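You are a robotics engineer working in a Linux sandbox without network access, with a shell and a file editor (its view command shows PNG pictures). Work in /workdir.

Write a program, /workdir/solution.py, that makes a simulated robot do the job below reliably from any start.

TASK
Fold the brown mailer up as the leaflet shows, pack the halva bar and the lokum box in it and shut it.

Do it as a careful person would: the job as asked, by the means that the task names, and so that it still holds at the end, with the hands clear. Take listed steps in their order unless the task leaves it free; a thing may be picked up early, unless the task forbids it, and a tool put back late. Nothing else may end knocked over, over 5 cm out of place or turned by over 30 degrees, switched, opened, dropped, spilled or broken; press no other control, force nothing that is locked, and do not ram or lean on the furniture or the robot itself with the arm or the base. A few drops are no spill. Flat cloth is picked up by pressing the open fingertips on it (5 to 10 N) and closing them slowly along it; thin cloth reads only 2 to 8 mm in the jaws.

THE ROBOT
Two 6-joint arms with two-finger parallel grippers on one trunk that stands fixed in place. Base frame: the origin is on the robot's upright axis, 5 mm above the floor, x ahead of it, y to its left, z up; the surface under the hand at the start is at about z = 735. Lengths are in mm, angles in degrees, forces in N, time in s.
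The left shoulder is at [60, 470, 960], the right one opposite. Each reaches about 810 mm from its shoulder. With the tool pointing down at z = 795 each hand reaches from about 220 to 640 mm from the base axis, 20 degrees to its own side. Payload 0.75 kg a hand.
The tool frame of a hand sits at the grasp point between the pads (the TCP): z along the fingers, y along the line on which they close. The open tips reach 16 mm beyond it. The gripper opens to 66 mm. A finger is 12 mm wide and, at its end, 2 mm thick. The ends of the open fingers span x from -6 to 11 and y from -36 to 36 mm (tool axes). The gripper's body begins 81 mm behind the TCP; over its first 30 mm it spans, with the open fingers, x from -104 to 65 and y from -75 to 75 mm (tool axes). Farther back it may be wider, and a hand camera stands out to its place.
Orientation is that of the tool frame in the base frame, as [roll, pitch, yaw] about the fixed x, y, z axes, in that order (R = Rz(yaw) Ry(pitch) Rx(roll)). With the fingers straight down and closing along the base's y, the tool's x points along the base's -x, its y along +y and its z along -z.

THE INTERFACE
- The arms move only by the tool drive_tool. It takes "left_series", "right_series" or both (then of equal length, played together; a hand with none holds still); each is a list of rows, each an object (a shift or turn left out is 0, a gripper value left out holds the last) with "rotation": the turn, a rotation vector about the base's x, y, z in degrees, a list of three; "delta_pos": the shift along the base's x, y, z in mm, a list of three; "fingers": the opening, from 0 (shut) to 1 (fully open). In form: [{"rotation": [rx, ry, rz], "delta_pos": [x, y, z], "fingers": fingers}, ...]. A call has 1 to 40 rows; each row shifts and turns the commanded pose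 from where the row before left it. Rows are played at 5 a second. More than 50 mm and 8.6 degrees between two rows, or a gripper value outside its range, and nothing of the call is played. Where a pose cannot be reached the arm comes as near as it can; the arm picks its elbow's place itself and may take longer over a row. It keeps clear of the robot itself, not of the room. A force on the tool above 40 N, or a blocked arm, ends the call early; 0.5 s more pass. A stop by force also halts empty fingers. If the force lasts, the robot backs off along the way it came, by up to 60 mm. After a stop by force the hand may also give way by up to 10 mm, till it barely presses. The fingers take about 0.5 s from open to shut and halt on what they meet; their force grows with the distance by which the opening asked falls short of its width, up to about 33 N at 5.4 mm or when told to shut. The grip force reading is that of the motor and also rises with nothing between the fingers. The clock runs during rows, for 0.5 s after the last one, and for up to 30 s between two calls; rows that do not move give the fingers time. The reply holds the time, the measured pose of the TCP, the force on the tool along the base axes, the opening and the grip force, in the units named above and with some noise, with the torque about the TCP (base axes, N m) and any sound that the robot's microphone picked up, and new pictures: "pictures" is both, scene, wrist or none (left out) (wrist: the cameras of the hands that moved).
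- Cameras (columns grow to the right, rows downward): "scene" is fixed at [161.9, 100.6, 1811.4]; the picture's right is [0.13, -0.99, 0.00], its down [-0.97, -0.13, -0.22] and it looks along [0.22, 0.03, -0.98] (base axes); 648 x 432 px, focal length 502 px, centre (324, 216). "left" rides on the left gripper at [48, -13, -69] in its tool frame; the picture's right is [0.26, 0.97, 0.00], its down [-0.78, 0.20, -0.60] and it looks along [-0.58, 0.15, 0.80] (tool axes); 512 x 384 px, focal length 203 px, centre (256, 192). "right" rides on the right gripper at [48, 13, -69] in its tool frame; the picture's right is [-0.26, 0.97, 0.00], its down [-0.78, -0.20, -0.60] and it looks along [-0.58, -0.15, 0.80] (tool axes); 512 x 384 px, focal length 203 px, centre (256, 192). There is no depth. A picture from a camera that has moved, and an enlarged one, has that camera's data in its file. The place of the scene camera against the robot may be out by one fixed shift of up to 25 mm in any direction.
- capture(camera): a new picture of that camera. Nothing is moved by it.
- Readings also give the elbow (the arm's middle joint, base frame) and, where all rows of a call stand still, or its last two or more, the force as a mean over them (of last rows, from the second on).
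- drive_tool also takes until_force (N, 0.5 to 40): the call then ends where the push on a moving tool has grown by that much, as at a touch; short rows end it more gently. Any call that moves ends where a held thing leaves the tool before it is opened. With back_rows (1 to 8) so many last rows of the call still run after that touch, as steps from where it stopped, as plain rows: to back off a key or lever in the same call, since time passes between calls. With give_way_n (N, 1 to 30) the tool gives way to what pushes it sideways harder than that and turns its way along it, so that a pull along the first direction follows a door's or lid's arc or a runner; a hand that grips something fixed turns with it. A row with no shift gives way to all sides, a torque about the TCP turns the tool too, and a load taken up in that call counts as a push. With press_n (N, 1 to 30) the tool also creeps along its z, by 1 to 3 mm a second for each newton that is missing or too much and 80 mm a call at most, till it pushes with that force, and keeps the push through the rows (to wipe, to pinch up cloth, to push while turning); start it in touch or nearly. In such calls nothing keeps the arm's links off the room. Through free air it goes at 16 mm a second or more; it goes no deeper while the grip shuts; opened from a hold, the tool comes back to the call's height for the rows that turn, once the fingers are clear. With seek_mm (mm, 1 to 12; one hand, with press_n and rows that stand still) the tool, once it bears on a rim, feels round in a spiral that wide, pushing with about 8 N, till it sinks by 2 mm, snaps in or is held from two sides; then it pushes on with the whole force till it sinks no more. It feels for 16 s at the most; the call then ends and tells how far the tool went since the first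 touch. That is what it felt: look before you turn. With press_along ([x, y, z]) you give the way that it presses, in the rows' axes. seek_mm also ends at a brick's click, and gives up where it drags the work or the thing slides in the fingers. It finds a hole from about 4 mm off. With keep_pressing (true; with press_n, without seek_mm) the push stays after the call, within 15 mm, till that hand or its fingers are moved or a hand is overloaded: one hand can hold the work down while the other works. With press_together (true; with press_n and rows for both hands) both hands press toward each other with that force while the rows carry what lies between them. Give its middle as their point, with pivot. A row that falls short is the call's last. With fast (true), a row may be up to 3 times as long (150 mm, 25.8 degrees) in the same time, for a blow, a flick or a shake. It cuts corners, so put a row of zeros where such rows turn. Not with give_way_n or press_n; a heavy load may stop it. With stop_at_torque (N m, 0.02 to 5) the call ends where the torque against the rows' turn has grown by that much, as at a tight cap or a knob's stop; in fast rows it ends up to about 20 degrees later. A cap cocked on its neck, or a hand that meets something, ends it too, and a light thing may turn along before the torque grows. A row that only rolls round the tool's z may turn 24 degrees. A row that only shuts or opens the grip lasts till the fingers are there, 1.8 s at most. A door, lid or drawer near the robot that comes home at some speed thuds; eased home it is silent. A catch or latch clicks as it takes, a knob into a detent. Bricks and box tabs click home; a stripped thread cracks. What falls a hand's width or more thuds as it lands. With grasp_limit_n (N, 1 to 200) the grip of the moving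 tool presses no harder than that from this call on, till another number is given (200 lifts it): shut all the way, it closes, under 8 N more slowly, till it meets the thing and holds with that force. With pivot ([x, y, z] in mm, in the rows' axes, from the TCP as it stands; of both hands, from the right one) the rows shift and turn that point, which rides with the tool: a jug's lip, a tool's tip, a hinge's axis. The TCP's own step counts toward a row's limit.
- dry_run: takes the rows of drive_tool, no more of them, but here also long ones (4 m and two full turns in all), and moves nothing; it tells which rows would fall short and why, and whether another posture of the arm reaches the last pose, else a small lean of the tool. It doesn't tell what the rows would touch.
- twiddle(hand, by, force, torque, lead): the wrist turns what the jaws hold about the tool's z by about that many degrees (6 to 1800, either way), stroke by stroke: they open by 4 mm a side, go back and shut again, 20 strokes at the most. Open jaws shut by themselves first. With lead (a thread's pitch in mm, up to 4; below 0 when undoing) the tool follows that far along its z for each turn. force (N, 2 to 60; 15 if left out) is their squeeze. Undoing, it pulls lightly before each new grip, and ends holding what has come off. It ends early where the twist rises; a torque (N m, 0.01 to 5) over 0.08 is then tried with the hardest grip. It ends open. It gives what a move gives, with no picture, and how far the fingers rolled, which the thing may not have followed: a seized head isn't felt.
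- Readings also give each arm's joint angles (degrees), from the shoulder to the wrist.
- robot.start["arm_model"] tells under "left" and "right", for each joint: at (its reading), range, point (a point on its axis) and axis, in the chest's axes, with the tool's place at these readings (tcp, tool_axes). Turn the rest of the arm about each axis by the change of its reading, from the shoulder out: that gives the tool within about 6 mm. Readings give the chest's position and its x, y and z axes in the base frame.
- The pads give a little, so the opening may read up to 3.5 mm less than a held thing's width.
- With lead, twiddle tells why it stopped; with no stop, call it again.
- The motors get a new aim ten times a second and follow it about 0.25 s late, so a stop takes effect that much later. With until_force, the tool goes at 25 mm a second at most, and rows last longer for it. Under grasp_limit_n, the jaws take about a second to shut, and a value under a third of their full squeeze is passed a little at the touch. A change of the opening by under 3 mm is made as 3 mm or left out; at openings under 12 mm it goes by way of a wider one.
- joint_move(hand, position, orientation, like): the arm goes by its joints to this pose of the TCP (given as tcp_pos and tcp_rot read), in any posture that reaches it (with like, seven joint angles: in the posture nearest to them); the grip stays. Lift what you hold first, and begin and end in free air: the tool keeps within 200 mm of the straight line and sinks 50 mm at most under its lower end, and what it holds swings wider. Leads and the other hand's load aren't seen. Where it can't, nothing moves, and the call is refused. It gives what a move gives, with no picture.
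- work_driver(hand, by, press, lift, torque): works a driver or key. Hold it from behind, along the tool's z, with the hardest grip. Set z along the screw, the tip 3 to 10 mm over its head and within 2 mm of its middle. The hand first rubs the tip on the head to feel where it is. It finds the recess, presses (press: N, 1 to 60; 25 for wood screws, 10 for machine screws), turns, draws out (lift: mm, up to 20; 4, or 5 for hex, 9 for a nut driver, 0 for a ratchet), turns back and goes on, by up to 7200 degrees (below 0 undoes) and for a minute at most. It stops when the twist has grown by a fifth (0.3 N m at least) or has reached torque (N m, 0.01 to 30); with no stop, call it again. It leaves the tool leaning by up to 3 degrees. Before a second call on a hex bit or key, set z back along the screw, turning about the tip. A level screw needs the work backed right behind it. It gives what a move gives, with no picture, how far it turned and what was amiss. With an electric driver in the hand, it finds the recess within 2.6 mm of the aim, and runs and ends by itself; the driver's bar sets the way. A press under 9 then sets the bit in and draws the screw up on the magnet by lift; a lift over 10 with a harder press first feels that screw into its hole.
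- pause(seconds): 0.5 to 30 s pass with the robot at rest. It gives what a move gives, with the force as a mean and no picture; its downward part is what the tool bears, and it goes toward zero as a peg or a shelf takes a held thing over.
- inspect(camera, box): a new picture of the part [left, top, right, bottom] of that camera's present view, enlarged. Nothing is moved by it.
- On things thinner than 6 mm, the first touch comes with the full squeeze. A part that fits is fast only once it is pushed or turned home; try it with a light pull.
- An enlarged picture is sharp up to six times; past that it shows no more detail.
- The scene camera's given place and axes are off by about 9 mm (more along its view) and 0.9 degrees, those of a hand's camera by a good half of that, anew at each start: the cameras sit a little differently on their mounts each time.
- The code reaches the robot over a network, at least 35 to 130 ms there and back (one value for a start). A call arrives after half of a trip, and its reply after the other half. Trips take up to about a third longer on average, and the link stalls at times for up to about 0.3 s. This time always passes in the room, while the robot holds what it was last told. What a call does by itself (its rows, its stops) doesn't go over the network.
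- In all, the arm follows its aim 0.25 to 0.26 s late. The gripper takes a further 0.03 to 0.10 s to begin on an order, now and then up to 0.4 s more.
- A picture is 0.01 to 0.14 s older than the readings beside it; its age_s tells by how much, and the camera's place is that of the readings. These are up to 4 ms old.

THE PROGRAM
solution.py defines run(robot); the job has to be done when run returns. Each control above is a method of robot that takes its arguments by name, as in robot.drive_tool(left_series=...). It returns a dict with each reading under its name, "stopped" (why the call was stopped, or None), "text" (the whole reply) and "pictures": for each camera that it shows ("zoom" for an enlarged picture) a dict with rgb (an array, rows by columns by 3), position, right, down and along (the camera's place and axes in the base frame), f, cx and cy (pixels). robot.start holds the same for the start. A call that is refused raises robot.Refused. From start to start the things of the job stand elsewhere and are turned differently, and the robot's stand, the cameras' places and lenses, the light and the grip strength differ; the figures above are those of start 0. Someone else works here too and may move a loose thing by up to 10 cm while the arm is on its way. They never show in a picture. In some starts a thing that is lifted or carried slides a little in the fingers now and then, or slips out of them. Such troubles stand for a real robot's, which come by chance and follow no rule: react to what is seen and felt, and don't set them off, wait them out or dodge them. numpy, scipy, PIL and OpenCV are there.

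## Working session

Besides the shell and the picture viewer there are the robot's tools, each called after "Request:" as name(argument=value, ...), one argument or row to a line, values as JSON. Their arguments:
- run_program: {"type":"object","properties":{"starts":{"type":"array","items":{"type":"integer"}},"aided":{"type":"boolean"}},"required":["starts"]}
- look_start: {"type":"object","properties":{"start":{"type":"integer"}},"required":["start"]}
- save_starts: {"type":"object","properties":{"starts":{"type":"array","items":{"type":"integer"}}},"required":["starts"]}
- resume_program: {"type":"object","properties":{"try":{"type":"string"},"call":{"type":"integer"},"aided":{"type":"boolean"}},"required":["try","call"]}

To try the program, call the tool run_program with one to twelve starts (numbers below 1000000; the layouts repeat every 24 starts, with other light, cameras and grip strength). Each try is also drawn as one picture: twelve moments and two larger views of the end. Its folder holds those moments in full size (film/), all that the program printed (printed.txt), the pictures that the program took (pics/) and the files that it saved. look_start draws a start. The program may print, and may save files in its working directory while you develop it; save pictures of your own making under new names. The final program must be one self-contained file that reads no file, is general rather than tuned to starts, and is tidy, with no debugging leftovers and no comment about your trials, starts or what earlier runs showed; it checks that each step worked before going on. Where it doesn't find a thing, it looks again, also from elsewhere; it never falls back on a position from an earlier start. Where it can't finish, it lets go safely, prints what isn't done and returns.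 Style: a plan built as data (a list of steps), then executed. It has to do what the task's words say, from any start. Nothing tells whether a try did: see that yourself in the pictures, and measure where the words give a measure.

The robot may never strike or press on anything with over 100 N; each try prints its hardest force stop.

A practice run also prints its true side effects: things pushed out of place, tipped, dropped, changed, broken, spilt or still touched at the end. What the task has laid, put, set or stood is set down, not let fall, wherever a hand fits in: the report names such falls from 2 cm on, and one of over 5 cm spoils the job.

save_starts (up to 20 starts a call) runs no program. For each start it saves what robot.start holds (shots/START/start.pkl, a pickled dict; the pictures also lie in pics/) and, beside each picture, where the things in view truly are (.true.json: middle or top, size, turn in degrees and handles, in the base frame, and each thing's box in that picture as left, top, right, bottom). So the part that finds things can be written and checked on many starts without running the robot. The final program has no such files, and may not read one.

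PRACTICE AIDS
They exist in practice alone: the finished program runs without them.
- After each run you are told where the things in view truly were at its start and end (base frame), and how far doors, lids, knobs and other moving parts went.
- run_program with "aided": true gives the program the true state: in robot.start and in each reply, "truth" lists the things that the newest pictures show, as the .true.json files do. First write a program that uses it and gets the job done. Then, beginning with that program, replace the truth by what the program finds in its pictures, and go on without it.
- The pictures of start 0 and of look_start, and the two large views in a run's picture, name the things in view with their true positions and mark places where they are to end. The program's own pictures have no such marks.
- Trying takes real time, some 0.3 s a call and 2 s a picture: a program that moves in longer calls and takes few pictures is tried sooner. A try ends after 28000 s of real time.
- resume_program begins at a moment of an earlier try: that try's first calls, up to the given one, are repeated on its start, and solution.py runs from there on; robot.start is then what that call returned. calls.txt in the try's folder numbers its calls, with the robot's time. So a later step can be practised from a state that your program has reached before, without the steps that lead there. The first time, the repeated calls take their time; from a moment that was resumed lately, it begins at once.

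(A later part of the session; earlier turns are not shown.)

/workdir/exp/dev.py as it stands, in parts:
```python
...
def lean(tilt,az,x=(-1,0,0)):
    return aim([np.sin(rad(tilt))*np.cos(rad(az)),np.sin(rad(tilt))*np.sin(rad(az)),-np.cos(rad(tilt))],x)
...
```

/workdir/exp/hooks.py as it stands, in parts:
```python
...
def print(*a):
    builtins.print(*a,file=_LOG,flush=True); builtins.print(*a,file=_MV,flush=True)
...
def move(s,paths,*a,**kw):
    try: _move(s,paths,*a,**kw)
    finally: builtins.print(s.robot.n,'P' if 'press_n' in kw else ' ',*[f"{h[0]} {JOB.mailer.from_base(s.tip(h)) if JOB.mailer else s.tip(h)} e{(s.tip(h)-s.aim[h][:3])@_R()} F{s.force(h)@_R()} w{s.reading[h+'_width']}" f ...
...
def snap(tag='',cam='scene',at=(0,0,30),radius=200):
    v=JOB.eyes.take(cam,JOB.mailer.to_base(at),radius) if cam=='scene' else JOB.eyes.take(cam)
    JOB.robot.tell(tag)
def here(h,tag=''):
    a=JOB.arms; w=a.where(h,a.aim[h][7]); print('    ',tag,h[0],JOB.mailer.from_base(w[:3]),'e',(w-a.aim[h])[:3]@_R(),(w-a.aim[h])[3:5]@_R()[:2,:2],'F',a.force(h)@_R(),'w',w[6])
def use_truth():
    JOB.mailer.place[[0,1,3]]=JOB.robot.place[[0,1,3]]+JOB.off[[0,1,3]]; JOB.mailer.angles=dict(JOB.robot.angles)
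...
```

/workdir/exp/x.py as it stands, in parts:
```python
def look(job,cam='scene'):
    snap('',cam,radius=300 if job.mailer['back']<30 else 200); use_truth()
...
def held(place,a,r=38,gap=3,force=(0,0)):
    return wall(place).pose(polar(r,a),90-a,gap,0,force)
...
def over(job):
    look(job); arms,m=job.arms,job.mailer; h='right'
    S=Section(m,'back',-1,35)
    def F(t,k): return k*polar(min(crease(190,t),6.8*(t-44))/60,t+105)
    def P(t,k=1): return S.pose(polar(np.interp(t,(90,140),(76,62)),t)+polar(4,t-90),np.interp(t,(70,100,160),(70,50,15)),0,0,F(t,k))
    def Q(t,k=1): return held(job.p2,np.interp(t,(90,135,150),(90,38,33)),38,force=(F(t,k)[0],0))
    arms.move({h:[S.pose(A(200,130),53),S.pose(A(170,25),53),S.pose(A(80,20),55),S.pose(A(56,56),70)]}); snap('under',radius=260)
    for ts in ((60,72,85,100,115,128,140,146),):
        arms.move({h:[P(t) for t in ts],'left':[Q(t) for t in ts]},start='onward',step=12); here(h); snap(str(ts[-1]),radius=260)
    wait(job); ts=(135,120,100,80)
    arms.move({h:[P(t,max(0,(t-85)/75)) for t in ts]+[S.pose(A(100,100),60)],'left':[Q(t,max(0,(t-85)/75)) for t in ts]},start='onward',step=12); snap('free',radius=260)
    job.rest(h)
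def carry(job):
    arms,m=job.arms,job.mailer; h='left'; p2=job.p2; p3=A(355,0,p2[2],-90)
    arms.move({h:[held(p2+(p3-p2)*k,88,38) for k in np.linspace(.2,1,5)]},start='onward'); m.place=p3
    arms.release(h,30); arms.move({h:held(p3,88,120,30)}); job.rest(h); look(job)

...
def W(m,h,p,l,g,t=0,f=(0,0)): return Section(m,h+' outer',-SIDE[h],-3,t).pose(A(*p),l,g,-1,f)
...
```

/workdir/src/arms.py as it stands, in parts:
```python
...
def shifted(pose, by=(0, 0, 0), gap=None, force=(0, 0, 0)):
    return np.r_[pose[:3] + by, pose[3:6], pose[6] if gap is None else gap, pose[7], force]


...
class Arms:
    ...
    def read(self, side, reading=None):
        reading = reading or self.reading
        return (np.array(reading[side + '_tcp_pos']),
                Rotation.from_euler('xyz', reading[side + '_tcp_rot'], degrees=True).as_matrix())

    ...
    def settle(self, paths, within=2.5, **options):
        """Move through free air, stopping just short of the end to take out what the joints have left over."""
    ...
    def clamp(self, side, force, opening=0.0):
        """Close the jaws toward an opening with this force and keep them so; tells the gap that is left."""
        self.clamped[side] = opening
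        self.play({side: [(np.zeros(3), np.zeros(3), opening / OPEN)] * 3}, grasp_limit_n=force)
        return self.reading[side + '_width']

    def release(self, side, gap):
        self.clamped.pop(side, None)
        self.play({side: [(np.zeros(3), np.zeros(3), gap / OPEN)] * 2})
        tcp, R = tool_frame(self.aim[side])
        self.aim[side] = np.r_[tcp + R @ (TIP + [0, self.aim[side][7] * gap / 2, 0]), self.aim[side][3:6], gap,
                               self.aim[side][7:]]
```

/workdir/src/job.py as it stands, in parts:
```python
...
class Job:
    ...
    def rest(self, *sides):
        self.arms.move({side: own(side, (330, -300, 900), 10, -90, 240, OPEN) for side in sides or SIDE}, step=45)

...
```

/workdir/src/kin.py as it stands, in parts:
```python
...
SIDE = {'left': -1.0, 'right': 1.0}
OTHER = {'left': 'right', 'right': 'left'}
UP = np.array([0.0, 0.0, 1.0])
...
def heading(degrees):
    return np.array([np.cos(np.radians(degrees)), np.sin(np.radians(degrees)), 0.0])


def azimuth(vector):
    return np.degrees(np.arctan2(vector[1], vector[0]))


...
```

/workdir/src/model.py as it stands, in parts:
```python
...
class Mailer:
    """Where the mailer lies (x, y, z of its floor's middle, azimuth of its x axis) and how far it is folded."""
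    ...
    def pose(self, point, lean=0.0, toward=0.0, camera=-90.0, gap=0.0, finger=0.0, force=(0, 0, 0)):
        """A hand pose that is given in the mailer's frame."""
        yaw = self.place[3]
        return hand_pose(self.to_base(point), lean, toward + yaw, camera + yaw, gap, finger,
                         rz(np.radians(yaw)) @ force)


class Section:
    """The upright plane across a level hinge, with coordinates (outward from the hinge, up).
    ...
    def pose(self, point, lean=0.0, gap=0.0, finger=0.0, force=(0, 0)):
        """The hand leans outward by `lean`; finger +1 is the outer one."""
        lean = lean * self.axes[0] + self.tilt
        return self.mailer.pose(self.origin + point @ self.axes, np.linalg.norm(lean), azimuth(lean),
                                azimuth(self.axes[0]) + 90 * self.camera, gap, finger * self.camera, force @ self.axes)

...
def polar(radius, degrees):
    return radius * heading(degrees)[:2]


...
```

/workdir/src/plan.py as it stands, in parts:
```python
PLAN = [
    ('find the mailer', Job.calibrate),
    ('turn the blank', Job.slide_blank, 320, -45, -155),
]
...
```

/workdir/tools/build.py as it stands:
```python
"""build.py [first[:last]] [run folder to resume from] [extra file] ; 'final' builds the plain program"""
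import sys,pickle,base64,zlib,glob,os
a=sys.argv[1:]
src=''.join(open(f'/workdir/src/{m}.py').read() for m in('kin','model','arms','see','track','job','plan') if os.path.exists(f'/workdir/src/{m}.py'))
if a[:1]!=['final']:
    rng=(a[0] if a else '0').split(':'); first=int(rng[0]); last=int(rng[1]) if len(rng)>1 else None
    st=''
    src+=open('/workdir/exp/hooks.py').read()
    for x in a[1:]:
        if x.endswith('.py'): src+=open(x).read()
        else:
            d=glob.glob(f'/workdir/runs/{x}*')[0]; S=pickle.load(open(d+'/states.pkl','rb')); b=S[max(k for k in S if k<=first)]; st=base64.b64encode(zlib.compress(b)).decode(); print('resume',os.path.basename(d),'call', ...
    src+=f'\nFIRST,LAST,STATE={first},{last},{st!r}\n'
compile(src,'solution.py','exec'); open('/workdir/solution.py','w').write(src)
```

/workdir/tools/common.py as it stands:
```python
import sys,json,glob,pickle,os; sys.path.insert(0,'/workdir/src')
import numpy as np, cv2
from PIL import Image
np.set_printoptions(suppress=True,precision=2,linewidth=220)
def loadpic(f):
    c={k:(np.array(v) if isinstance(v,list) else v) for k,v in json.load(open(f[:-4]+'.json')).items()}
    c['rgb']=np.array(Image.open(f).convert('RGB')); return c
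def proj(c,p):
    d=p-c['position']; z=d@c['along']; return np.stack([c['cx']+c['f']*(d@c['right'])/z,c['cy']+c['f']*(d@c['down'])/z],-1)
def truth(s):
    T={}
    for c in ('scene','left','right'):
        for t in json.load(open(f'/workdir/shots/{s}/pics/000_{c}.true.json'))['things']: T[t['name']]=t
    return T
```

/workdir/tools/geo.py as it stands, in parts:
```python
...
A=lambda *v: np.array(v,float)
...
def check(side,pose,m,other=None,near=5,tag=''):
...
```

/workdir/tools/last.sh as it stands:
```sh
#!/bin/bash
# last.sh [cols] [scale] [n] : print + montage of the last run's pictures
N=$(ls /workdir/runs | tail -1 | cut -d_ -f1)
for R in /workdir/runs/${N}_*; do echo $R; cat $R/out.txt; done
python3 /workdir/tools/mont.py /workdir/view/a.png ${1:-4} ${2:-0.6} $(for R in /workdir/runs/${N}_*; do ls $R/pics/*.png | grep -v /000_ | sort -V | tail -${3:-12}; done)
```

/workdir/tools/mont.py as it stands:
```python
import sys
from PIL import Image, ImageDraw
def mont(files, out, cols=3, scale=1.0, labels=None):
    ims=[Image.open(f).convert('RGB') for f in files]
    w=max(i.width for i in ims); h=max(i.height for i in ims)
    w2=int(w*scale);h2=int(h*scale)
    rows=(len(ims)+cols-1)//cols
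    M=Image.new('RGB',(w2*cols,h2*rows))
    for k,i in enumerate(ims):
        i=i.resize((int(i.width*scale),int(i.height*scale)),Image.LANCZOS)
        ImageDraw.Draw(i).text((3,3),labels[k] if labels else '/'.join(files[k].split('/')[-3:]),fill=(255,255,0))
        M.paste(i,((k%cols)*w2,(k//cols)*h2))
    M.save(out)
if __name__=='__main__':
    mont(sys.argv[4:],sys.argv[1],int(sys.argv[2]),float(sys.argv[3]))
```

Request:
run_program(
  starts=[11,23,1,46],
  aided=true,
)

```text
start 11: the program ran to its end; ended at 183 s after 96 calls; force stops 0; side effects: sweet box front is still touched; picture: runs/061_start11/film.png
truly, at the start (base frame, mm): brown mailer middle [306.0, -120.0, 739.0], turned -116.0 degrees; halva bar middle [265.0, 288.0, 747.0], turned 59.0 degrees; brown mailer inside top [309.0, -122.0, 741.0], turned -116.0 degrees; lokum box middle [306.0, -413.0, 747.0], turned -10.0 degrees; brown mailer right back ear middle [332.0, -268.0, 739.0], turned to 0.0 degrees (shut 90.0, open 0.0); brown mailer right lid wing middle [418.0, -297.0, 739.0], turned to 0.0 degrees (shut 90.0, open 0.0); brown mailer right inner wall middle [219.0, -297.0, 739.0], turned to 0.0 degrees (shut 90.0, open 0.0); brown mailer right wall top middle [234.0, -267.0, 739.0], turned to 0.0 degrees (shut 90.0, open 0.0); brown mailer right outer wall middle [249.0, -236.0, 739.0], turned to -0.0 degrees (shut 90.0, open 0.0); brown mailer back wall middle [386.0, -160.0, 739.0], turned to -0.0 degrees (shut 90.0, open 0.0); brown mailer lid middle [465.0, -198.0, 739.0], turned to -0.0 degrees (shut 90.0, open 0.0); brown mailer right front ear middle [173.0, -190.0, 739.0], turned to -0.0 degrees (shut 90.0, open 0.0); brown mailer left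 front ear middle [280.0, 27.0, 739.0], turned to -0.0 degrees (shut 90.0, open 0.0); brown mailer tuck flap middle [541.0, -235.0, 739.0], turned to -0.0 degrees (shut 90.0, open 0.0); brown mailer left outer wall middle [362.0, -4.0, 739.0], turned to -0.0 degrees (shut 90.0, open 0.0); brown mailer left wall top middle [377.0, 26.0, 739.0], turned to 0.0 degrees (shut 90.0, open 0.0)
truly, at the end (base frame, mm): brown mailer middle [344.0, -28.0, 740.0], turned -171.0 degrees; halva bar middle [265.0, 288.0, 747.0], turned 59.0 degrees; brown mailer inside top [345.0, -32.0, 741.0], turned -171.0 degrees; lokum box middle [306.0, -413.0, 747.0], turned -10.0 degrees; brown mailer front wall middle [335.0, 32.0, 770.0], turned to 86.2 degrees (shut 90.0, open 0.0); brown mailer right front ear middle [215.0, 17.0, 768.0], turned to -8.1 degrees (shut 90.0, open 0.0); brown mailer right outer wall middle [217.0, -48.0, 739.0], turned to 0.2 degrees (shut 90.0, open 0.0); brown mailer left front ear middle [454.0, 55.0, 769.0], turned to -8.1 degrees (shut 90.0, open 0.0); brown mailer right wall top middle [184.0, -53.0, 739.0], turned to -0.0 degrees (shut 90.0, open 0.0); brown mailer back wall middle [358.0, -116.0, 740.0], turned to -0.0 degrees (shut 90.0, open 0.0); brown mailer tuck flap middle [384.0, -284.0, 751.0], turned to 25.5 degrees (shut 90.0, open 0.0); brown mailer left outer wall middle [472.0, -8.0, 740.0], turned to -0.0 degrees (shut 90.0, open 0.0); brown mailer right back ear middle [238.0, -134.0, 739.0], turned to 0.2 degrees (shut 90.0, open 0.0); brown mailer right inner wall middle [151.0, -58.0, 739.0], turned to 0.0 degrees (shut 90.0, open 0.0); brown mailer lid middle [372.0, -203.0, 740.0], turned to -0.0 degrees (shut 90.0, open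 0.0); brown mailer right lid wing middle [264.0, -221.0, 739.0], turned to 0.2 degrees (shut 90.0, open 0.0)
truly, parts that move: brown mailer right back ear turns from 90 (shut) to 0 (open) degrees: 0 at the start, 0 to 0.2 on the way, 0.2 at the end; brown mailer right lid wing turns from 90 (shut) to 0 (open) degrees: 0 at the start, 0 to 0.2 on the way, 0.2 at the end; brown mailer right inner wall turns from 90 (shut) to 0 (open) degrees: 0 at the start, 0 to 0 on the way, 0 at the end; brown mailer right wall top turns from 90 (shut) to 0 (open) degrees: 0 at the start, 0 to 0 on the way, -0 at the end; brown mailer right outer wall turns from 90 (shut) to 0 (open) degrees: -0 at the start, -0.5 to 0.2 on the way, 0.2 at the end; brown mailer back wall turns from 90 (shut) to 0 (open) degrees: -0 at the start, -0 to -0 on the way, -0 at the end; brown mailer lid turns from 90 (shut) to 0 (open) degrees: -0 at the start, -0 to 0.1 on the way, -0 at the end; brown mailer right front ear turns from 90 (shut) to 0 (open) degrees: -0 at the start, -20.6 to 0.1 on the way, -8.1 at the end

start 23: the program ran to its end; ended at 176 s after 81 calls; force stops 0; side effects: sweet box front is still touched; picture: runs/061_start23/film.png
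truly, at the start (base frame, mm): brown mailer middle [367.0, -173.0, 751.0], turned -121.0 degrees; halva bar middle [356.0, 205.0, 759.0], turned -138.0 degrees; brown mailer inside top [371.0, -175.0, 753.0], turned -121.0 degrees; lokum box middle [384.0, -544.0, 759.0], turned 95.0 degrees; brown mailer left front ear middle [356.0, -24.0, 751.0], turned to -0.0 degrees (shut 90.0, open 0.0); brown mailer front wall middle [291.0, -126.0, 751.0], turned to 0.0 degrees (shut 90.0, open 0.0); brown mailer left outer wall middle [435.0, -63.0, 751.0], turned to -0.0 degrees (shut 90.0, open 0.0); brown mailer left wall top middle [453.0, -34.0, 751.0], turned to 0.0 degrees (shut 90.0, open 0.0); brown mailer left inner wall middle [470.0, -6.0, 751.0], turned to 0.0 degrees (shut 90.0, open 0.0); brown mailer right wall top middle [282.0, -312.0, 751.0], turned to 0.0 degrees (shut 90.0, open 0.0); brown mailer right outer wall middle [300.0, -283.0, 751.0], turned to -0.0 degrees (shut 90.0, open 0.0); brown mailer right inner wall middle [265.0, -340.0, 751.0], turned to 0.0 degrees (shut 90.0, open 0.0); brown mailer right back ear middle [379.0, -322.0, 751.0], turned to 0.0 degrees (shut 90.0, open 0.0); brown mailer right front ear middle [229.0, -230.0, 751.0], turned to -0.0 degrees (shut 90.0, open 0.0); brown mailer left back ear middle [506.0, -116.0, 751.0], turned to 0.0 degrees (shut 90.0, open 0.0); brown mailer right lid wing middle [462.0, -360.0, 751.0], turned to 0.0 degrees (shut 90.0, open 0.0)
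truly, at the end (base frame, mm): brown mailer middle [349.0, -30.0, 751.0], turned -171.0 degrees; halva bar middle [360.0, 241.0, 759.0], turned -159.0 degrees; brown mailer inside top [350.0, -34.0, 753.0], turned -171.0 degrees; lokum box middle [384.0, -544.0, 759.0], turned 95.0 degrees; brown mailer front wall middle [339.0, 30.0, 781.0], turned to 86.8 degrees (shut 90.0, open 0.0); brown mailer right front ear middle [219.0, 13.0, 780.0], turned to -6.3 degrees (shut 90.0, open 0.0); brown mailer right outer wall middle [222.0, -51.0, 751.0], turned to 0.1 degrees (shut 90.0, open 0.0); brown mailer left front ear middle [458.0, 52.0, 780.0], turned to -6.3 degrees (shut 90.0, open 0.0); brown mailer right wall top middle [188.0, -57.0, 751.0], turned to -0.1 degrees (shut 90.0, open 0.0); brown mailer back wall middle [364.0, -118.0, 751.0], turned to -0.0 degrees (shut 90.0, open 0.0); brown mailer tuck flap middle [392.0, -285.0, 763.0], turned to 26.0 degrees (shut 90.0, open 0.0); brown mailer left outer wall middle [476.0, -9.0, 751.0], turned to 0.0 degrees (shut 90.0, open 0.0); brown mailer right back ear middle [244.0, -137.0, 751.0], turned to 0.1 degrees (shut 90.0, open 0.0); brown mailer right inner wall middle [156.0, -62.0, 751.0], turned to -0.1 degrees (shut 90.0, open 0.0); brown mailer right lid wing middle [270.0, -224.0, 751.0], turned to 0.1 degrees (shut 90.0, open 0.0); brown mailer lid middle [378.0, -205.0, 751.0], turned to -0.0 degrees (shut 90.0, open 0.0)
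truly, parts that move: brown mailer left front ear turns from 90 (shut) to 0 (open) degrees: -0 at the start, -18 to -0 on the way, -6.3 at the end; brown mailer front wall turns from 90 (shut) to 0 (open) degrees: 0 at the start, 0 to 144.4 on the way, 86.8 at the end; brown mailer left outer wall turns from 90 (shut) to 0 (open) degrees: -0 at the start, -0 to 0.9 on the way, 0 at the end; brown mailer left wall top turns from 90 (shut) to 0 (open) degrees: 0 at the start, 0 to 0 on the way, -0 at the end; brown mailer left inner wall turns from 90 (shut) to 0 (open) degrees: 0 at the start, 0 to 0 on the way, 0 at the end; brown mailer right wall top turns from 90 (shut) to 0 (open) degrees: 0 at the start, -0.1 to 0 on the way, -0.1 at the end; brown mailer right outer wall turns from 90 (shut) to 0 (open) degrees: -0 at the start, -0.3 to 0.1 on the way, 0.1 at the end; brown mailer right inner wall turns from 90 (shut) to 0 (open) degrees: 0 at the start, -0.1 to 0 on the way, -0.1 at the end

start 1: the program ran to its end; ended at 170 s after 80 calls; force stops 0; side effects: sweet box front is still touched; picture: runs/061_start1/film.png
truly, at the start (base frame, mm): brown mailer middle [358.0, -83.0, 739.0], turned -125.0 degrees; halva bar middle [407.0, 285.0, 746.0], turned 101.0 degrees; brown mailer inside top [362.0, -86.0, 740.0], turned -125.0 degrees; lokum box middle [347.0, -527.0, 747.0], turned -129.0 degrees; brown mailer right back ear middle [362.0, -233.0, 739.0], turned to 0.0 degrees (shut 90.0, open 0.0); brown mailer left front ear middle [355.0, 67.0, 739.0], turned to -0.0 degrees (shut 90.0, open 0.0); brown mailer left outer wall middle [432.0, 23.0, 739.0], turned to -0.0 degrees (shut 90.0, open 0.0); brown mailer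 right outer wall middle [285.0, -189.0, 739.0], turned to -0.0 degrees (shut 90.0, open 0.0); brown mailer right wall top middle [266.0, -217.0, 739.0], turned to 0.0 degrees (shut 90.0, open 0.0); brown mailer front wall middle [285.0, -33.0, 739.0], turned to 0.0 degrees (shut 90.0, open 0.0); brown mailer right inner wall middle [247.0, -245.0, 739.0], turned to 0.0 degrees (shut 90.0, open 0.0); brown mailer left wall top middle [451.0, 51.0, 739.0], turned to 0.0 degrees (shut 90.0, open 0.0); brown mailer right lid wing middle [443.0, -275.0, 739.0], turned to 0.0 degrees (shut 90.0, open 0.0); brown mailer left inner wall middle [470.0, 78.0, 739.0], turned to 0.0 degrees (shut 90.0, open 0.0); brown mailer back wall middle [432.0, -134.0, 739.0], turned to -0.0 degrees (shut 90.0, open 0.0); brown mailer left back ear middle [500.0, -34.0, 739.0], turned to 0.0 degrees (shut 90.0, open 0.0)
truly, at the end (base frame, mm): brown mailer middle [348.0, -28.0, 739.0], turned -172.0 degrees; halva bar middle [407.0, 285.0, 746.0], turned 101.0 degrees; brown mailer inside top [349.0, -32.0, 741.0], turned -172.0 degrees; lokum box middle [347.0, -527.0, 747.0], turned -129.0 degrees; brown mailer front wall middle [340.0, 33.0, 769.0], turned to 86.5 degrees (shut 90.0, open 0.0); brown mailer right front ear middle [220.0, 19.0, 768.0], turned to -7.9 degrees (shut 90.0, open 0.0); brown mailer right outer wall middle [221.0, -46.0, 739.0], turned to 0.3 degrees (shut 90.0, open 0.0); brown mailer left front ear middle [459.0, 53.0, 768.0], turned to -7.9 degrees (shut 90.0, open 0.0); brown mailer right wall top middle [187.0, -50.0, 739.0], turned to -0.0 degrees (shut 90.0, open 0.0); brown mailer back wall middle [361.0, -116.0, 739.0], turned to 0.0 degrees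 (shut 90.0, open 0.0); brown mailer tuck flap middle [384.0, -284.0, 751.0], turned to 26.1 degrees (shut 90.0, open 0.0); brown mailer left outer wall middle [476.0, -10.0, 739.0], turned to 0.0 degrees (shut 90.0, open 0.0); brown mailer right back ear middle [241.0, -132.0, 739.0], turned to 0.3 degrees (shut 90.0, open 0.0); brown mailer right inner wall middle [154.0, -55.0, 739.0], turned to -0.0 degrees (shut 90.0, open 0.0); brown mailer lid middle [373.0, -203.0, 739.0], turned to -0.0 degrees (shut 90.0, open 0.0); brown mailer right lid wing middle [265.0, -220.0, 739.0], turned to 0.3 degrees (shut 90.0, open 0.0)
truly, parts that move: brown mailer right back ear turns from 90 (shut) to 0 (open) degrees: 0 at the start, 0 to 0.3 on the way, 0.3 at the end; brown mailer left front ear turns from 90 (shut) to 0 (open) degrees: -0 at the start, -20.1 to -0 on the way, -7.9 at the end; brown mailer left outer wall turns from 90 (shut) to 0 (open) degrees: -0 at the start, -0 to 0.3 on the way, 0 at the end; brown mailer right outer wall turns from 90 (shut) to 0 (open) degrees: -0 at the start, -0 to 0.4 on the way, 0.3 at the end; brown mailer right wall top turns from 90 (shut) to 0 (open) degrees: 0 at the start, 0 to 0 on the way, -0 at the end; brown mailer front wall turns from 90 (shut) to 0 (open) degrees: 0 at the start, 0 to 145.2 on the way, 86.5 at the end; brown mailer right inner wall turns from 90 (shut) to 0 (open) degrees: 0 at the start, 0 to 0 on the way, -0 at the end; brown mailer left wall top turns from 90 (shut) to 0 (open) degrees: 0 at the start, 0 to 0 on the way, -0 at the end

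start 46: the program ran to its end; ended at 179 s after 89 calls; force stops 0; side effects: sweet box front is still touched; picture: runs/061_start46/film.png
truly, at the start (base frame, mm): brown mailer middle [330.0, -123.0, 750.0], turned -112.0 degrees; halva bar middle [325.0, 365.0, 758.0], turned 23.0 degrees; brown mailer inside top [333.0, -125.0, 752.0], turned -112.0 degrees; lokum box middle [337.0, -503.0, 758.0], turned -94.0 degrees; brown mailer left front ear middle [294.0, 22.0, 750.0], turned to -0.0 degrees (shut 90.0, open 0.0); brown mailer left outer wall middle [378.0, -4.0, 750.0], turned to -0.0 degrees (shut 90.0, open 0.0); brown mailer left wall top middle [391.0, 28.0, 750.0], turned to 0.0 degrees (shut 90.0, open 0.0); brown mailer front wall middle [247.0, -89.0, 750.0], turned to 0.0 degrees (shut 90.0, open 0.0); brown mailer left inner wall middle [404.0, 59.0, 750.0], turned to 0.0 degrees (shut 90.0, open 0.0); brown mailer right back ear middle [365.0, -269.0, 750.0], turned to 0.0 degrees (shut 90.0, open 0.0); brown mailer right lid wing middle [453.0, -292.0, 750.0], turned to 0.0 degrees (shut 90.0, open 0.0); brown mailer right inner wall middle [255.0, -305.0, 750.0], turned to 0.0 degrees (shut 90.0, open 0.0); brown mailer right wall top middle [268.0, -274.0, 750.0], turned to 0.0 degrees (shut 90.0, open 0.0); brown mailer right outer wall middle [281.0, -242.0, 750.0], turned to -0.0 degrees (shut 90.0, open 0.0); brown mailer left back ear middle [457.0, -44.0, 750.0], turned to 0.0 degrees (shut 90.0, open 0.0); brown mailer back wall middle [413.0, -157.0, 750.0], turned to -0.0 degrees (shut 90.0, open 0.0)
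truly, at the end (base frame, mm): brown mailer middle [349.0, -28.0, 751.0], turned -170.0 degrees; halva bar middle [325.0, 365.0, 758.0], turned 23.0 degrees; brown mailer inside top [349.0, -32.0, 752.0], turned -170.0 degrees; lokum box middle [337.0, -503.0, 758.0], turned -94.0 degrees; brown mailer front wall middle [338.0, 33.0, 781.0], turned to 85.5 degrees (shut 90.0, open 0.0); brown mailer right front ear middle [219.0, 15.0, 779.0], turned to -7.0 degrees (shut 90.0, open 0.0); brown mailer right outer wall middle [222.0, -50.0, 751.0], turned to 0.0 degrees (shut 90.0, open 0.0); brown mailer left front ear middle [457.0, 56.0, 779.0], turned to -7.0 degrees (shut 90.0, open 0.0); brown mailer right wall top middle [188.0, -55.0, 751.0], turned to -0.0 degrees (shut 90.0, open 0.0); brown mailer tuck flap middle [392.0, -283.0, 762.0], turned to 25.5 degrees (shut 90.0, open 0.0); brown mailer back wall middle [364.0, -116.0, 751.0], turned to -0.0 degrees (shut 90.0, open 0.0); brown mailer left outer wall middle [476.0, -6.0, 751.0], turned to 0.1 degrees (shut 90.0, open 0.0); brown mailer right back ear middle [244.0, -135.0, 751.0], turned to 0.0 degrees (shut 90.0, open 0.0); brown mailer right inner wall middle [155.0, -61.0, 751.0], turned to 0.0 degrees (shut 90.0, open 0.0); brown mailer right lid wing middle [271.0, -222.0, 751.0], turned to 0.0 degrees (shut 90.0, open 0.0); brown mailer lid middle [379.0, -203.0, 751.0], turned to -0.0 degrees (shut 90.0, open 0.0)
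truly, parts that move: brown mailer left front ear turns from 90 (shut) to 0 (open) degrees: -0 at the start, -18.8 to 0.1 on the way, -7 at the end; brown mailer left outer wall turns from 90 (shut) to 0 (open) degrees: -0 at the start, -0 to 1 on the way, 0.1 at the end; brown mailer left wall top turns from 90 (shut) to 0 (open) degrees: 0 at the start, 0 to 0 on the way, -0 at the end; brown mailer front wall turns from 90 (shut) to 0 (open) degrees: 0 at the start, 0 to 144.7 on the way, 85.5 at the end; brown mailer left inner wall turns from 90 (shut) to 0 (open) degrees: 0 at the start, 0 to 0 on the way, -0 at the end; brown mailer right back ear turns from 90 (shut) to 0 (open) degrees: 0 at the start, 0 to 0 on the way, 0 at the end; brown mailer right lid wing turns from 90 (shut) to 0 (open) degrees: 0 at the start, 0 to 0.1 on the way, 0 at the end; brown mailer right inner wall turns from 90 (shut) to 0 (open) degrees: 0 at the start, 0 to 0 on the way, 0 at the end
```

```bash
cd /workdir && bash tools/last.sh 4 0.6 2
```

```text
/workdir/runs/061_start1
== 0 find the mailer (call 1, 0.0 s)
0.79 2.7562013209252925
== 1 slide (call 33, 62.1 s)
[ 354.1  -83.6  739.7 -124.4]
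[ 355.2  -55.7  739.7 -159.7]
[-4.8 -0.7  0.7  0.3]
== 2 lift (call 39, 80.5 s)
45   TRUE top [ 359.  -55.  740. -160.] tilt1 front=1 back=-1
pinch [3.3 1.8] [62.  -0.7] 58.8 13.1 53.3 0.1 [ 2.8  2.6 15.6]
49   TRUE  [ 360.  -58.  739. -161.]  front=5 back=-0
55   TRUE top [ 360.  -57.  739. -160.]  front=57 back=-0
pinch [2.8 1.6] [61.3 -1. ] 58.6 12.9 56.9 11.3 [-2.4 -3.8 22.1]
59   TRUE  [ 360.  -57.  739. -160.]  front=26 back=0
65   TRUE top [ 360.  -57.  739. -161.]  front=26? back=-0 flap=57
pinch [1.  0.7] [53.7 -1.8] 52.8 12.7 52.1 16.1 [-2.7 -5.3 20.6]
69   TRUE  [ 360.  -56.  739. -161.]  front=26 back=-0 flap=26
== 3 lift (call 70, 140.8 s)
== 4 front (call 71, 142.3 s)
72   TRUE  [ 360.  -56.  739. -161.]  front=26 back=-0 flap=26
     grip l [ 35.3 -88.8  22.9] e [0.3 0.9 0.6] [-0.2 -0.1] F [ 0.6 -3.8  3.9] w 2.4
      l [ 35.8 -24.5  24. ] e [0.8 1.9 4.5] [-0.1 -0.8] F [  6.6 -11.9  14.3] w 2.9
78   TRUE folded [ 349.  144.  739. -175.]  front=145 back=0 LfEa=-20 RfEa=-20
      l [ 35.9 -63.6  38.3] e [ 0.9 -1.9  0.4] [-0.2  0.2] F [  4.1 -11.3   2.4] w 1.9
80   TRUE carried [ 348.  -28.  739. -172.]  front=86 back=0 LfEa=-8 RfEa=-8
end 80 170.1
/workdir/runs/061_start11
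== 0 find the mailer (call 1, 0.0 s)
0.78 5.563150975808026
== 1 slide (call 33, 59.1 s)
[ 304.1 -122.2  740.7 -116.7]
[ 347.6  -60.1  740.7 -159.5]
[-0.4 -2.1  1.7 -0.5]
== 2 lift (call 39, 77.3 s)
47   TRUE top [ 348.  -56.  739. -159.]  front=4 back=-0
pinch [4.2 2.3] [62.7 -0.3] 58.5 12.5 52.5 0.0 [ 0.   3.  15.4]
51   TRUE  [ 348.  -58.  739. -159.]  front=4 back=-0
59   TRUE top [ 349.  -59.  739. -158.]  front=15 back=-0
pinch [2.2 2.1] [60.6 -0.5] 58.5 12.7 53.4 0.0 [-2.5  0.  12.8]
63   TRUE  [ 349.  -60.  739. -158.]  front=14 back=-0
69   TRUE top [ 349.  -60.  739. -158.]  front=58 back=-0
pinch [2.1 2.2] [57.6 -0.4] 55.5 11.9 54.3 6.7 [ 0.3  3.6 15. ]
73   TRUE  [ 350.  -60.  739. -158.]  front=27 back=-0
81   TRUE top [ 351.  -64.  739. -158.]  front=27? back=-0 flap=56
pinch [6.  1.3] [58.4 -1.2] 52.5 9.0 51.9 15.2 [-2.5 -6.1 17.2]
85   TRUE  [ 351.  -63.  739. -158.]  front=27 back=-0 flap=26
== 3 lift (call 86, 154.3 s)
== 4 front (call 87, 155.6 s)
88   TRUE  [ 351.  -63.  739. -158.]  front=27 back=-0 flap=26
     grip l [ 35.5 -87.8  24.3] e [0.5 2.  2. ] [-0.3 -0.4] F [ 0.2 -3.8  4.1] w 2.1
      l [ 34.7 -23.5  24. ] e [-0.3  2.9  4.4] [ 0.  -0.8] F [  5.6 -12.8  15. ] w 2.7
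94   TRUE folded [ 342.  145.  739. -174.]  front=145 back=0 LfEa=-21 RfEa=-21
      l [ 35.3 -61.6  38.1] e [0.3 0.1 0.1] [0.1 0.1] F [  5.  -10.3   1.3] w 1.8
96   TRUE carried [ 344.  -28.  740. -171.]  front=86 back=-0 LfEa=-8 RfEa=-8
end 96 182.7
/workdir/runs/061_start23
== 0 find the mailer (call 1, 0.0 s)
0.65 4.359171919422523
== 1 slide (call 33, 61.6 s)
[ 364.1 -172.2  751.3 -121.2]
[ 350.6  -61.2  751.3 -159.5]
[-4.4  0.8  0.3  0.5]
== 2 lift (call 40, 81.4 s)
46   TRUE top [ 354.  -62.  751. -160.]  front=4 back=-0
pinch [3.1 1.5] [62. -1.] 58.9 9.1 53.1 0.1 [ 2.2  2.5 14.3]
50   TRUE  [ 355.  -63.  751. -160.]  front=5 back=-0
56   TRUE top [ 354.  -61.  751. -159.]  front=56 back=0
pinch [4.2 1.8] [62.4 -1. ] 58.3 9.6 57.4 9.0 [-1.2 -2.4 20.3]
60   TRUE  [ 355.  -60.  751. -159.]  front=26 back=-0
66   TRUE top [ 356.  -61.  751. -160.]  front=26? back=-0 flap=57
pinch [0.1 1. ] [55.7 -1.7] 55.7 15.4 51.6 10.9 [-2.  -6.7 15.9]
70   TRUE  [ 355.  -59.  751. -160.]  front=26 back=-0 flap=26
== 3 lift (call 71, 146.5 s)
== 4 front (call 72, 148.0 s)
73   TRUE  [ 355.  -59.  751. -160.]  front=26 back=-0 flap=26
     grip l [ 36.3 -86.9  25.3] e [1.3 2.9 2.9] [-0.3 -0.4] F [-0.9 -4.6  5.1] w 2.9
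      l [ 37.  -23.5  23.1] e [2.  2.9 3.5] [ 0.1 -0.9] F [  6.4 -11.1  15.5] w 3.2
79   TRUE folded [ 347.  140.  751. -174.]  front=144 back=0 LfEa=-18 RfEa=-18
      l [ 35.  -62.5  38.7] e [ 0.  -0.8  0.7] [-0.1 -0. ] F [ 4.5 -9.9  2.6] w 2.0
81   TRUE carried [ 349.  -30.  751. -171.]  front=87 back=-0 LfEa=-6 RfEa=-6
end 81 175.8
/workdir/runs/061_start46
== 0 find the mailer (call 1, 0.0 s)
0.84 4.929759752332365
== 1 slide (call 33, 59.1 s)
[ 325.3 -123.3  752.2 -112.4]
[ 344.8  -58.8  752.2 -156.7]
[ 347.7  -52.6  752.2 -161.1]
[-4.3 -0.6  1.2 -0.1]
== 2 lift (call 47, 92.7 s)
54   TRUE top [ 352.  -53.  751. -161.]  front=3 back=-0
pinch [2.  0.9] [59.7 -2. ] 57.8 6.5 53.4 0.0 [ 1.6  2.6 16.2]
58   TRUE  [ 353.  -56.  751. -161.]  front=4 back=-0
64   TRUE top [ 352.  -54.  750. -160.]  front=56 back=-0
pinch [3.3 0.8] [62.1 -2. ] 58.8 12.8 56.8 6.4 [-1.7 -1.8 19.7]
68   TRUE  [ 352.  -54.  751. -160.]  front=24 back=-0
74   TRUE top [ 353.  -55.  751. -160.]  front=24? back=-0 flap=56
pinch [2.2 1.8] [54.5 -0.8] 52.4 9.4 51.3 6.6 [-1.4 -5.2 15. ]
78   TRUE  [ 353.  -53.  751. -160.]  front=24 back=-0 flap=26
== 3 lift (call 79, 150.3 s)
== 4 front (call 80, 151.7 s)
81   TRUE  [ 353.  -53.  751. -160.]  front=24 back=-0 flap=26
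     grip l [ 34.7 -87.3  24.5] e [-0.3  2.4  2.1] [ 0.1 -0.7] F [ 0.6 -4.6  4.1] w 2.4
      l [ 36.1 -21.8  24.6] e [1.1 4.6 5. ] [ 0.2 -1.3] F [ 5.3 -9.2 14.4] w 2.7
87   TRUE folded [ 344.  143.  750. -174.]  front=145 back=0 LfEa=-19 RfEa=-19
      l [ 34.5 -62.9  38.7] e [-0.5 -1.3  0.8] [ 0.  -0.1] F [  4.6 -11.4   2.8] w 2.0
89   TRUE carried [ 349.  -28.  751. -170.]  front=86 back=-0 LfEa=-7 RfEa=-7
end 89 178.8
```

```bash
cd /workdir
cat > tools/g3.py <<'E'
from geo import *
def sided(m,h,point,lean=(0,0),camera=90,gap=0,finger=0):
    s=SIDE[h]; k=A(s,1,1); l=A(s*lean[0],lean[1])
    return m.pose(k*point,np.linalg.norm(l),azimuth(l),90+s*(camera-90),gap,finger*s)
E={f'{h} {w} ear':90 for h in SIDE for w in('front','back')}
for place in ((355,0,743,-90),):
  m=Mailer(place,{'front':87,'back':75,**E})
  check('left',sided(m,'left',(96,32,30),(0,-10),90,30),m,tag='H0',near=12)
  m.angles['back']=92; H=sided(m,'left',(95,24,21),(0,-27),90,3); check('left',H,m,tag='H1',near=12)
  for name,path in (('lid',[((114,6),(48,0),75,0,(10,5,5)),((85,60),(45,0),70,0,(35,12,8)),((50,89),(40,-3),70,10,(52,17,8)),((4,100),(35,-5),75,35,(80,17,8)),((-35,91),(30,-8),80,55,(90,38,14)),((-46,69),(20,-12),85,52,(90,64,21)),((-42,49),(8,-15),90,46,(90,80,35)),((-34,35),(3,-15),90,37,(90,90,50)),((-9,22),(0,-15),90,11,(90,90,90))]),
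      ('front',[((-35,91),(35,-8),-90,55,(90,38,14)),((-46,69),(22,-22),-90,52,(90,64,21)),((-42,49),(8,-33),-90,46,(90,80,35)),((-9,22),(0,-35),-90,11,(90,90,90))])):
    for p,l,c,g,a in path:
        m.angles.update(zip(('right outer','right top','right inner'),a))
        check('right',sided(m,'right',(98.2+p[0],-3,p[1]),l,c,g,-np.sign(c)),m,H,tag=f'{name} {p}',near=10)
E
cd tools && python3 g3.py
```

```text
H0 l q [53, 37, 89, -11, 48, -121]  str472 minX230 cam/lid 9; cam/left wing 8
H1 l q [60, 36, 100, -40, 37, -89]  str434 minX189 f+/left front ear 0; f+/left back ear 0; f-/left front ear 0; f-/left back ear -0; cam/lid 9; cam/left wing 9
lid (114, 6) r q [19, 33, 129, 92, 45, 129]  str312 minX220 f+/right inner 8; f-/right inner -1
lid (85, 60) r q [25, 22, 128, 81, 40, 155]  str319 minX221 f+/right inner 8; f-/right inner 1
lid (50, 89) r q [33, 17, 125, 72, 33, 172] LIMIT str332 minX211 f+/right inner 6; f-/right inner -3
lid (4, 100) r q [41, 18, 119, 58, 27, -173] LIMIT str357 minX202 f-/right inner -1
lid (-35, 91) r q [47, 21, 114, 41, 22, -158]  str380 minX195 f+/right outer 6; f+/right top 6; f-/right inner -2; cam/right wing 7
lid (-46, 69) r q [53, 25, 107, 6, 24, -127]  str405 minX189 f+/right front ear 3; f+/right back ear 8; f+/right outer 1; f+/right top 4; f-/right inner -1
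lid (-42, 49) r q [57, 30, 100, -14, 35, -112]  str432 minX184 f+/right front ear 4; f+/right back ear 5; f+/right outer 2; f+/right top 4; f-/right inner 1
lid (-34, 35) r q [58, 33, 97, -17, 40, -110]  str443 minX184 f+/right front ear 4; f+/right back ear 4; f+/right outer 1; f+/right top 3; f+/right inner 10; f-/right inner 2
lid (-9, 22) r q [58, 34, 98, -19, 42, -108]  str442 minX184 f+/right front ear 4; f+/right back ear 4; f+/right outer 0; f+/right top 0; f+/right inner 8; f-/right front ear 4; f-/right back ear 4; f-/right outer 8; f-/right top 1; f-/right inner 0
front (-35, 91) r q [44, 23, 115, 60, 22, -8]  str375 minX275 f+/right inner -2; f-/right outer 6; f-/right top 7
front (-46, 69) r q [55, 24, 113, -24, 13, 77]  str384 minX236 f+/right inner -1; f-/right front ear 3; f-/right back ear 7; f-/right outer 0; f-/right top 4
front (-42, 49) r q [64, 30, 108, -55, 31, 109]  str404 minX196 f+/right inner -1; f-/right front ear 4; f-/right back ear 5; f-/right outer 2; f-/right top 4; cube/flap 3
front (-9, 22) r q [66, 34, 105, -57, 39, 111]  str413 minX190 f+/front 6; f+/right front ear 4; f+/right back ear 4; f+/right outer 8; f+/right top 1; f+/right inner 0; f-/front 6; f-/right front ear 4; f-/right back ear 4; f-/right outer 0; f-/right top 0; f-/right inner 8; cube/flap 9
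```

```bash
cd /workdir && cp exp/x.py exp/x_60.py && python3 - <<'E'
s=open('exp/x.py').read()
s=s.replace("np.interp(t,(90,135,150),(90,38,33))","np.interp(t,(85,120),(90,52))").replace("((60,72,85,100,115,128,140,146),)","((60,72,85,100,112,120,128),)")
s=s.replace("ts=(135,120,100,80)","ts=(120,110,100,80)").replace("max(0,(t-85)/75)","max(0,(t-80)/55)")
s=s.replace("held(p3,88,120,30)","held(p3,88,160,30)")
i=s.index('def W(')
s=s[:i]+'''def W(m,h,p,l,g,t=0,f=(0,0),y=-3,cam=1): return Section(m,h+' outer',cam*SIDE[h],y,t).pose(A(*p),l,g,-1,f)
def E(m,o,a,v=21,g=3,f=0,up=0,e=90):
    y,z=A(59-up*up/236,up)+polar(v,a)+polar(34,a+90)
    return W(m,o,(-3.2+34*np.cos(np.radians(e)),z),0,0,65-a,(0,-f),y)+np.eye(11)[6]*g-np.eye(11)[7]*W(m,o,(0,0),0,0)[7]
def grip_ear(job,o):
    look(job); arms,m=job.arms,job.mailer; a=m['back']; e=m[o+' back ear']; p=E(m,o,a,21,30,e=e)
    arms.settle({o:[shifted(p,130*UP-40*heading(m.place[3]+90)),shifted(p,50*UP-15*heading(m.place[3]+90)),p]}); arms.aim[o][6]=arms.clamp(o,33); here(o)
def seat(job,o):
    arms,m=job.arms,job.mailer
    arms.move({o:[E(m,o,86),E(m,o,92,f=14)]},start='onward',step=12); here(o); snap('seated')
def raise_side(job,h):
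    arms,m=job.arms,job.mailer; o=OTHER[h]; a=m['back']
    P=lambda p,l,f=(0,0),y=15: W(m,h,p,l,0,0,f,y,-1)
    arms.move({o:E(m,o,a+14,up=45)},start='onward'); here(o); snap('lifted')
    arms.settle({h:[P((150,120),48),P((142,6),48)]})
    arms.move({h:[P((114,6),48),P((105,28),48)]},start='onward',step=15); snap('under')
    seat(job,o); use_truth()
    arms.move({h:[P((85,60),48,y=5),P((50,89),48,(-1,0),0),P((-6,103),48,(-2,0),0)]},start='onward',step=15); here(h); snap('.')
    arms.move({h:[P((60,100),48,y=0),P((110,100),48,y=0),P((130,160),40,y=0)]},start='onward'); snap('.')
def let_go(job,o):
    arms,m=job.arms,job.mailer
    arms.move({o:shifted(arms.aim[o])},start='onward'); arms.release(o,30); arms.move({o:shifted(arms.aim[o],135*UP-40*heading(m.place[3]+90))},start='onward'); job.rest(o)
def nudge(job,h):
    arms,m=job.arms,job.mailer
    F=lambda x,y,z=48,f=0: sided(m,h,(x,y,z),30,0,-20,force=(0,f,0))
    arms.move({h:[F(120,-95,150),F(55,-95,110),F(55,-95)]}); arms.move({h:F(55,-66,f=1.5)},start='onward',step=15); snap('in')
    arms.move({h:[F(55,-95),F(55,-95,110),F(120,-95,150)]},start='onward'); job.rest(h); look(job)
def home(job,h):
    look(job); arms,m=job.arms,job.mailer; o=OTHER[h]; P=lambda *a: W(m,h,*a)
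    arms.settle({h:[P((135,150),15,0,-15),P((125,50),15,0,-15)]})
    for path in ([P((88,66),15,0,-15),P((50,90),15,15,-15,(-1,0))],[P((4,100),20,35,-15,(-1,0)),P((-35,91),22,58,-15,(-2,-1)),P((-46,69),18,54,-15,(-1,-2))],
                 [P((-42,49),8,46,-15,(0,-2)),P((-34,35),3,37,-15,(0,-2))],[P((-25,28),0,28,-15,(0,-2))],[P((-16,23),0,19,-15,(0,-2))]):
        arms.move({h:path},start='onward',step=10); here(h); snap('.')
    print(arms.clamp(h,33)); snap('.')
    arms.move({h:P((-9,22),0,11,-15,(0,-12))},start='onward',step=6); here(h); snap('.'); snap('.',h)
    arms.move({h:P((-9,22),0,11,-15)},start='onward',step=6); arms.release(h,36); snap('open')
PLAN[1:]=[('slide',slide),('lift',lift),('lift',lift),('front',front),('back',back),('over',over),('carry',carry)]
PLAN+=[('ears',ears,'left',151),('ears',ears,'right',151)]
PLAN+=[('grip',grip_ear,'left'),('raise',raise_side,'right'),('let go',let_go,'left'),('grip',grip_ear,'right'),('raise',raise_side,'left'),('nudge',nudge,'left'),('home',home,'left')]
'''
open('exp/x.py','w').write(s)
E
python3 tools/build.py 6 054 exp/x.py; ls runs/054*/states.pkl; grep == runs/054*/out.txt runs/053*/out.txt
```

```text
resume 054_start22 call 131
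runs/054_start22/states.pkl
runs/054_start22/out.txt:== 4 front (call 110, 223.7 s)
runs/054_start22/out.txt:== 5 back (call 119, 251.7 s)
runs/054_start22/out.txt:== 6 over (call 131, 277.2 s)
runs/054_start22/out.txt:== 7 carry (call 140, 303.8 s)
runs/054_start22/out.txt:== 8 sidelift (call 145, 317.9 s)
runs/054_start22/out.txt:== 9 ears (call 169, 380.4 s)
runs/053_start22/out.txt:== 9 ears (call 182, 364.6 s)
```

Request:
resume_program(
  try="054_start22",
  call=131,
  aided=true,
)

```text
start 22: the program ran to its end; ended at 499 s after 85 calls; force stops 1, the hardest at 42 N; side effects: sweet box right back ear is still touched; sweet halva is still touched; picture: runs/062_start22/film.png
truly, at the start (base frame, mm): brown mailer middle [330.0, -123.0, 743.0], turned -112.0 degrees; halva bar middle [325.0, 365.0, 750.0], turned 23.0 degrees; brown mailer inside top [333.0, -125.0, 744.0], turned -112.0 degrees; lokum box middle [337.0, -503.0, 751.0], turned -94.0 degrees; brown mailer left outer wall middle [378.0, -4.0, 743.0], turned to -0.0 degrees (shut 90.0, open 0.0); brown mailer left wall top middle [391.0, 28.0, 743.0], turned to 0.0 degrees (shut 90.0, open 0.0); brown mailer left front ear middle [294.0, 22.0, 743.0], turned to -0.0 degrees (shut 90.0, open 0.0); brown mailer left inner wall middle [404.0, 59.0, 743.0], turned to 0.0 degrees (shut 90.0, open 0.0); brown mailer right lid wing middle [453.0, -292.0, 743.0], turned to 0.0 degrees (shut 90.0, open 0.0); brown mailer right back ear middle [365.0, -269.0, 743.0], turned to 0.0 degrees (shut 90.0, open 0.0); brown mailer left back ear middle [457.0, -44.0, 743.0], turned to 0.0 degrees (shut 90.0, open 0.0); brown mailer right outer wall middle [281.0, -242.0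, 743.0], turned to -0.0 degrees (shut 90.0, open 0.0); brown mailer right wall top middle [268.0, -274.0, 743.0], turned to 0.0 degrees (shut 90.0, open 0.0); brown mailer lid middle [494.0, -190.0, 743.0], turned to -0.0 degrees (shut 90.0, open 0.0); brown mailer front wall middle [247.0, -89.0, 743.0], turned to 0.0 degrees (shut 90.0, open 0.0); brown mailer back wall middle [413.0, -157.0, 743.0], turned to -0.0 degrees (shut 90.0, open 0.0)
truly, at the end (base frame, mm): brown mailer middle [380.0, -2.0, 764.0], turned -87.0 degrees; halva bar middle [326.0, 363.0, 750.0], turned 24.0 degrees; brown mailer inside top [383.0, -2.0, 766.0], turned -87.0 degrees; lokum box middle [337.0, -503.0, 751.0], turned -94.0 degrees; brown mailer right back ear middle [418.0, -99.0, 815.0], turned to 81.5 degrees (shut 90.0, open 0.0); brown mailer left inner wall middle [370.0, 193.0, 762.0], turned to -0.0 degrees (shut 90.0, open 0.0); brown mailer right outer wall middle [387.0, -131.0, 766.0], turned to 0.6 degrees (shut 90.0, open 0.0); brown mailer right front ear middle [339.0, -100.0, 784.0], turned to 87.8 degrees (shut 90.0, open 0.0); brown mailer right wall top middle [388.0, -165.0, 766.0], turned to 0.4 degrees (shut 90.0, open 0.0); brown mailer left wall top middle [371.0, 160.0, 762.0], turned to -0.0 degrees (shut 90.0, open 0.0); brown mailer right inner wall middle [390.0, -198.0, 768.0], turned to 0.5 degrees (shut 90.0, open 0.0); brown mailer right lid wing middle [452.0, -107.0, 903.0], turned to 0.4 degrees (shut 90.0, open 0.0); brown mailer back wall middle [439.0, 1.0, 813.0], turned to 65.8 degrees (shut 90.0, open 0.0); brown mailer left outer wall middle [373.0, 126.0, 762.0], turned to 0.5 degrees (shut 90.0, open 0.0); brown mailer front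 wall middle [310.0, -6.0, 771.0], turned to 81.3 degrees (shut 90.0, open 0.0); brown mailer lid middle [446.0, 3.0, 901.0], turned to 0.7 degrees (shut 90.0, open 0.0)
truly, parts that move: brown mailer left outer wall turns from 90 (shut) to 0 (open) degrees: -0 at the start, -0 to 1.1 on the way, 0.5 at the end; brown mailer left wall top turns from 90 (shut) to 0 (open) degrees: 0 at the start, 0 to 0 on the way, -0 at the end; brown mailer left front ear turns from 90 (shut) to 0 (open) degrees: -0 at the start, -14 to 149.2 on the way, 88.7 at the end; brown mailer left inner wall turns from 90 (shut) to 0 (open) degrees: 0 at the start, 0 to 0 on the way, -0 at the end; brown mailer right lid wing turns from 90 (shut) to 0 (open) degrees: 0 at the start, 0 to 0.4 on the way, 0.4 at the end; brown mailer right back ear turns from 90 (shut) to 0 (open) degrees: 0 at the start, 0 to 143.3 on the way, 81.5 at the end; brown mailer left back ear turns from 90 (shut) to 0 (open) degrees: 0 at the start, 0 to 142.3 on the way, 79.5 at the end; brown mailer right outer wall turns from 90 (shut) to 0 (open) degrees: -0 at the start, -0 to 0.8 on the way, 0.6 at the end
```

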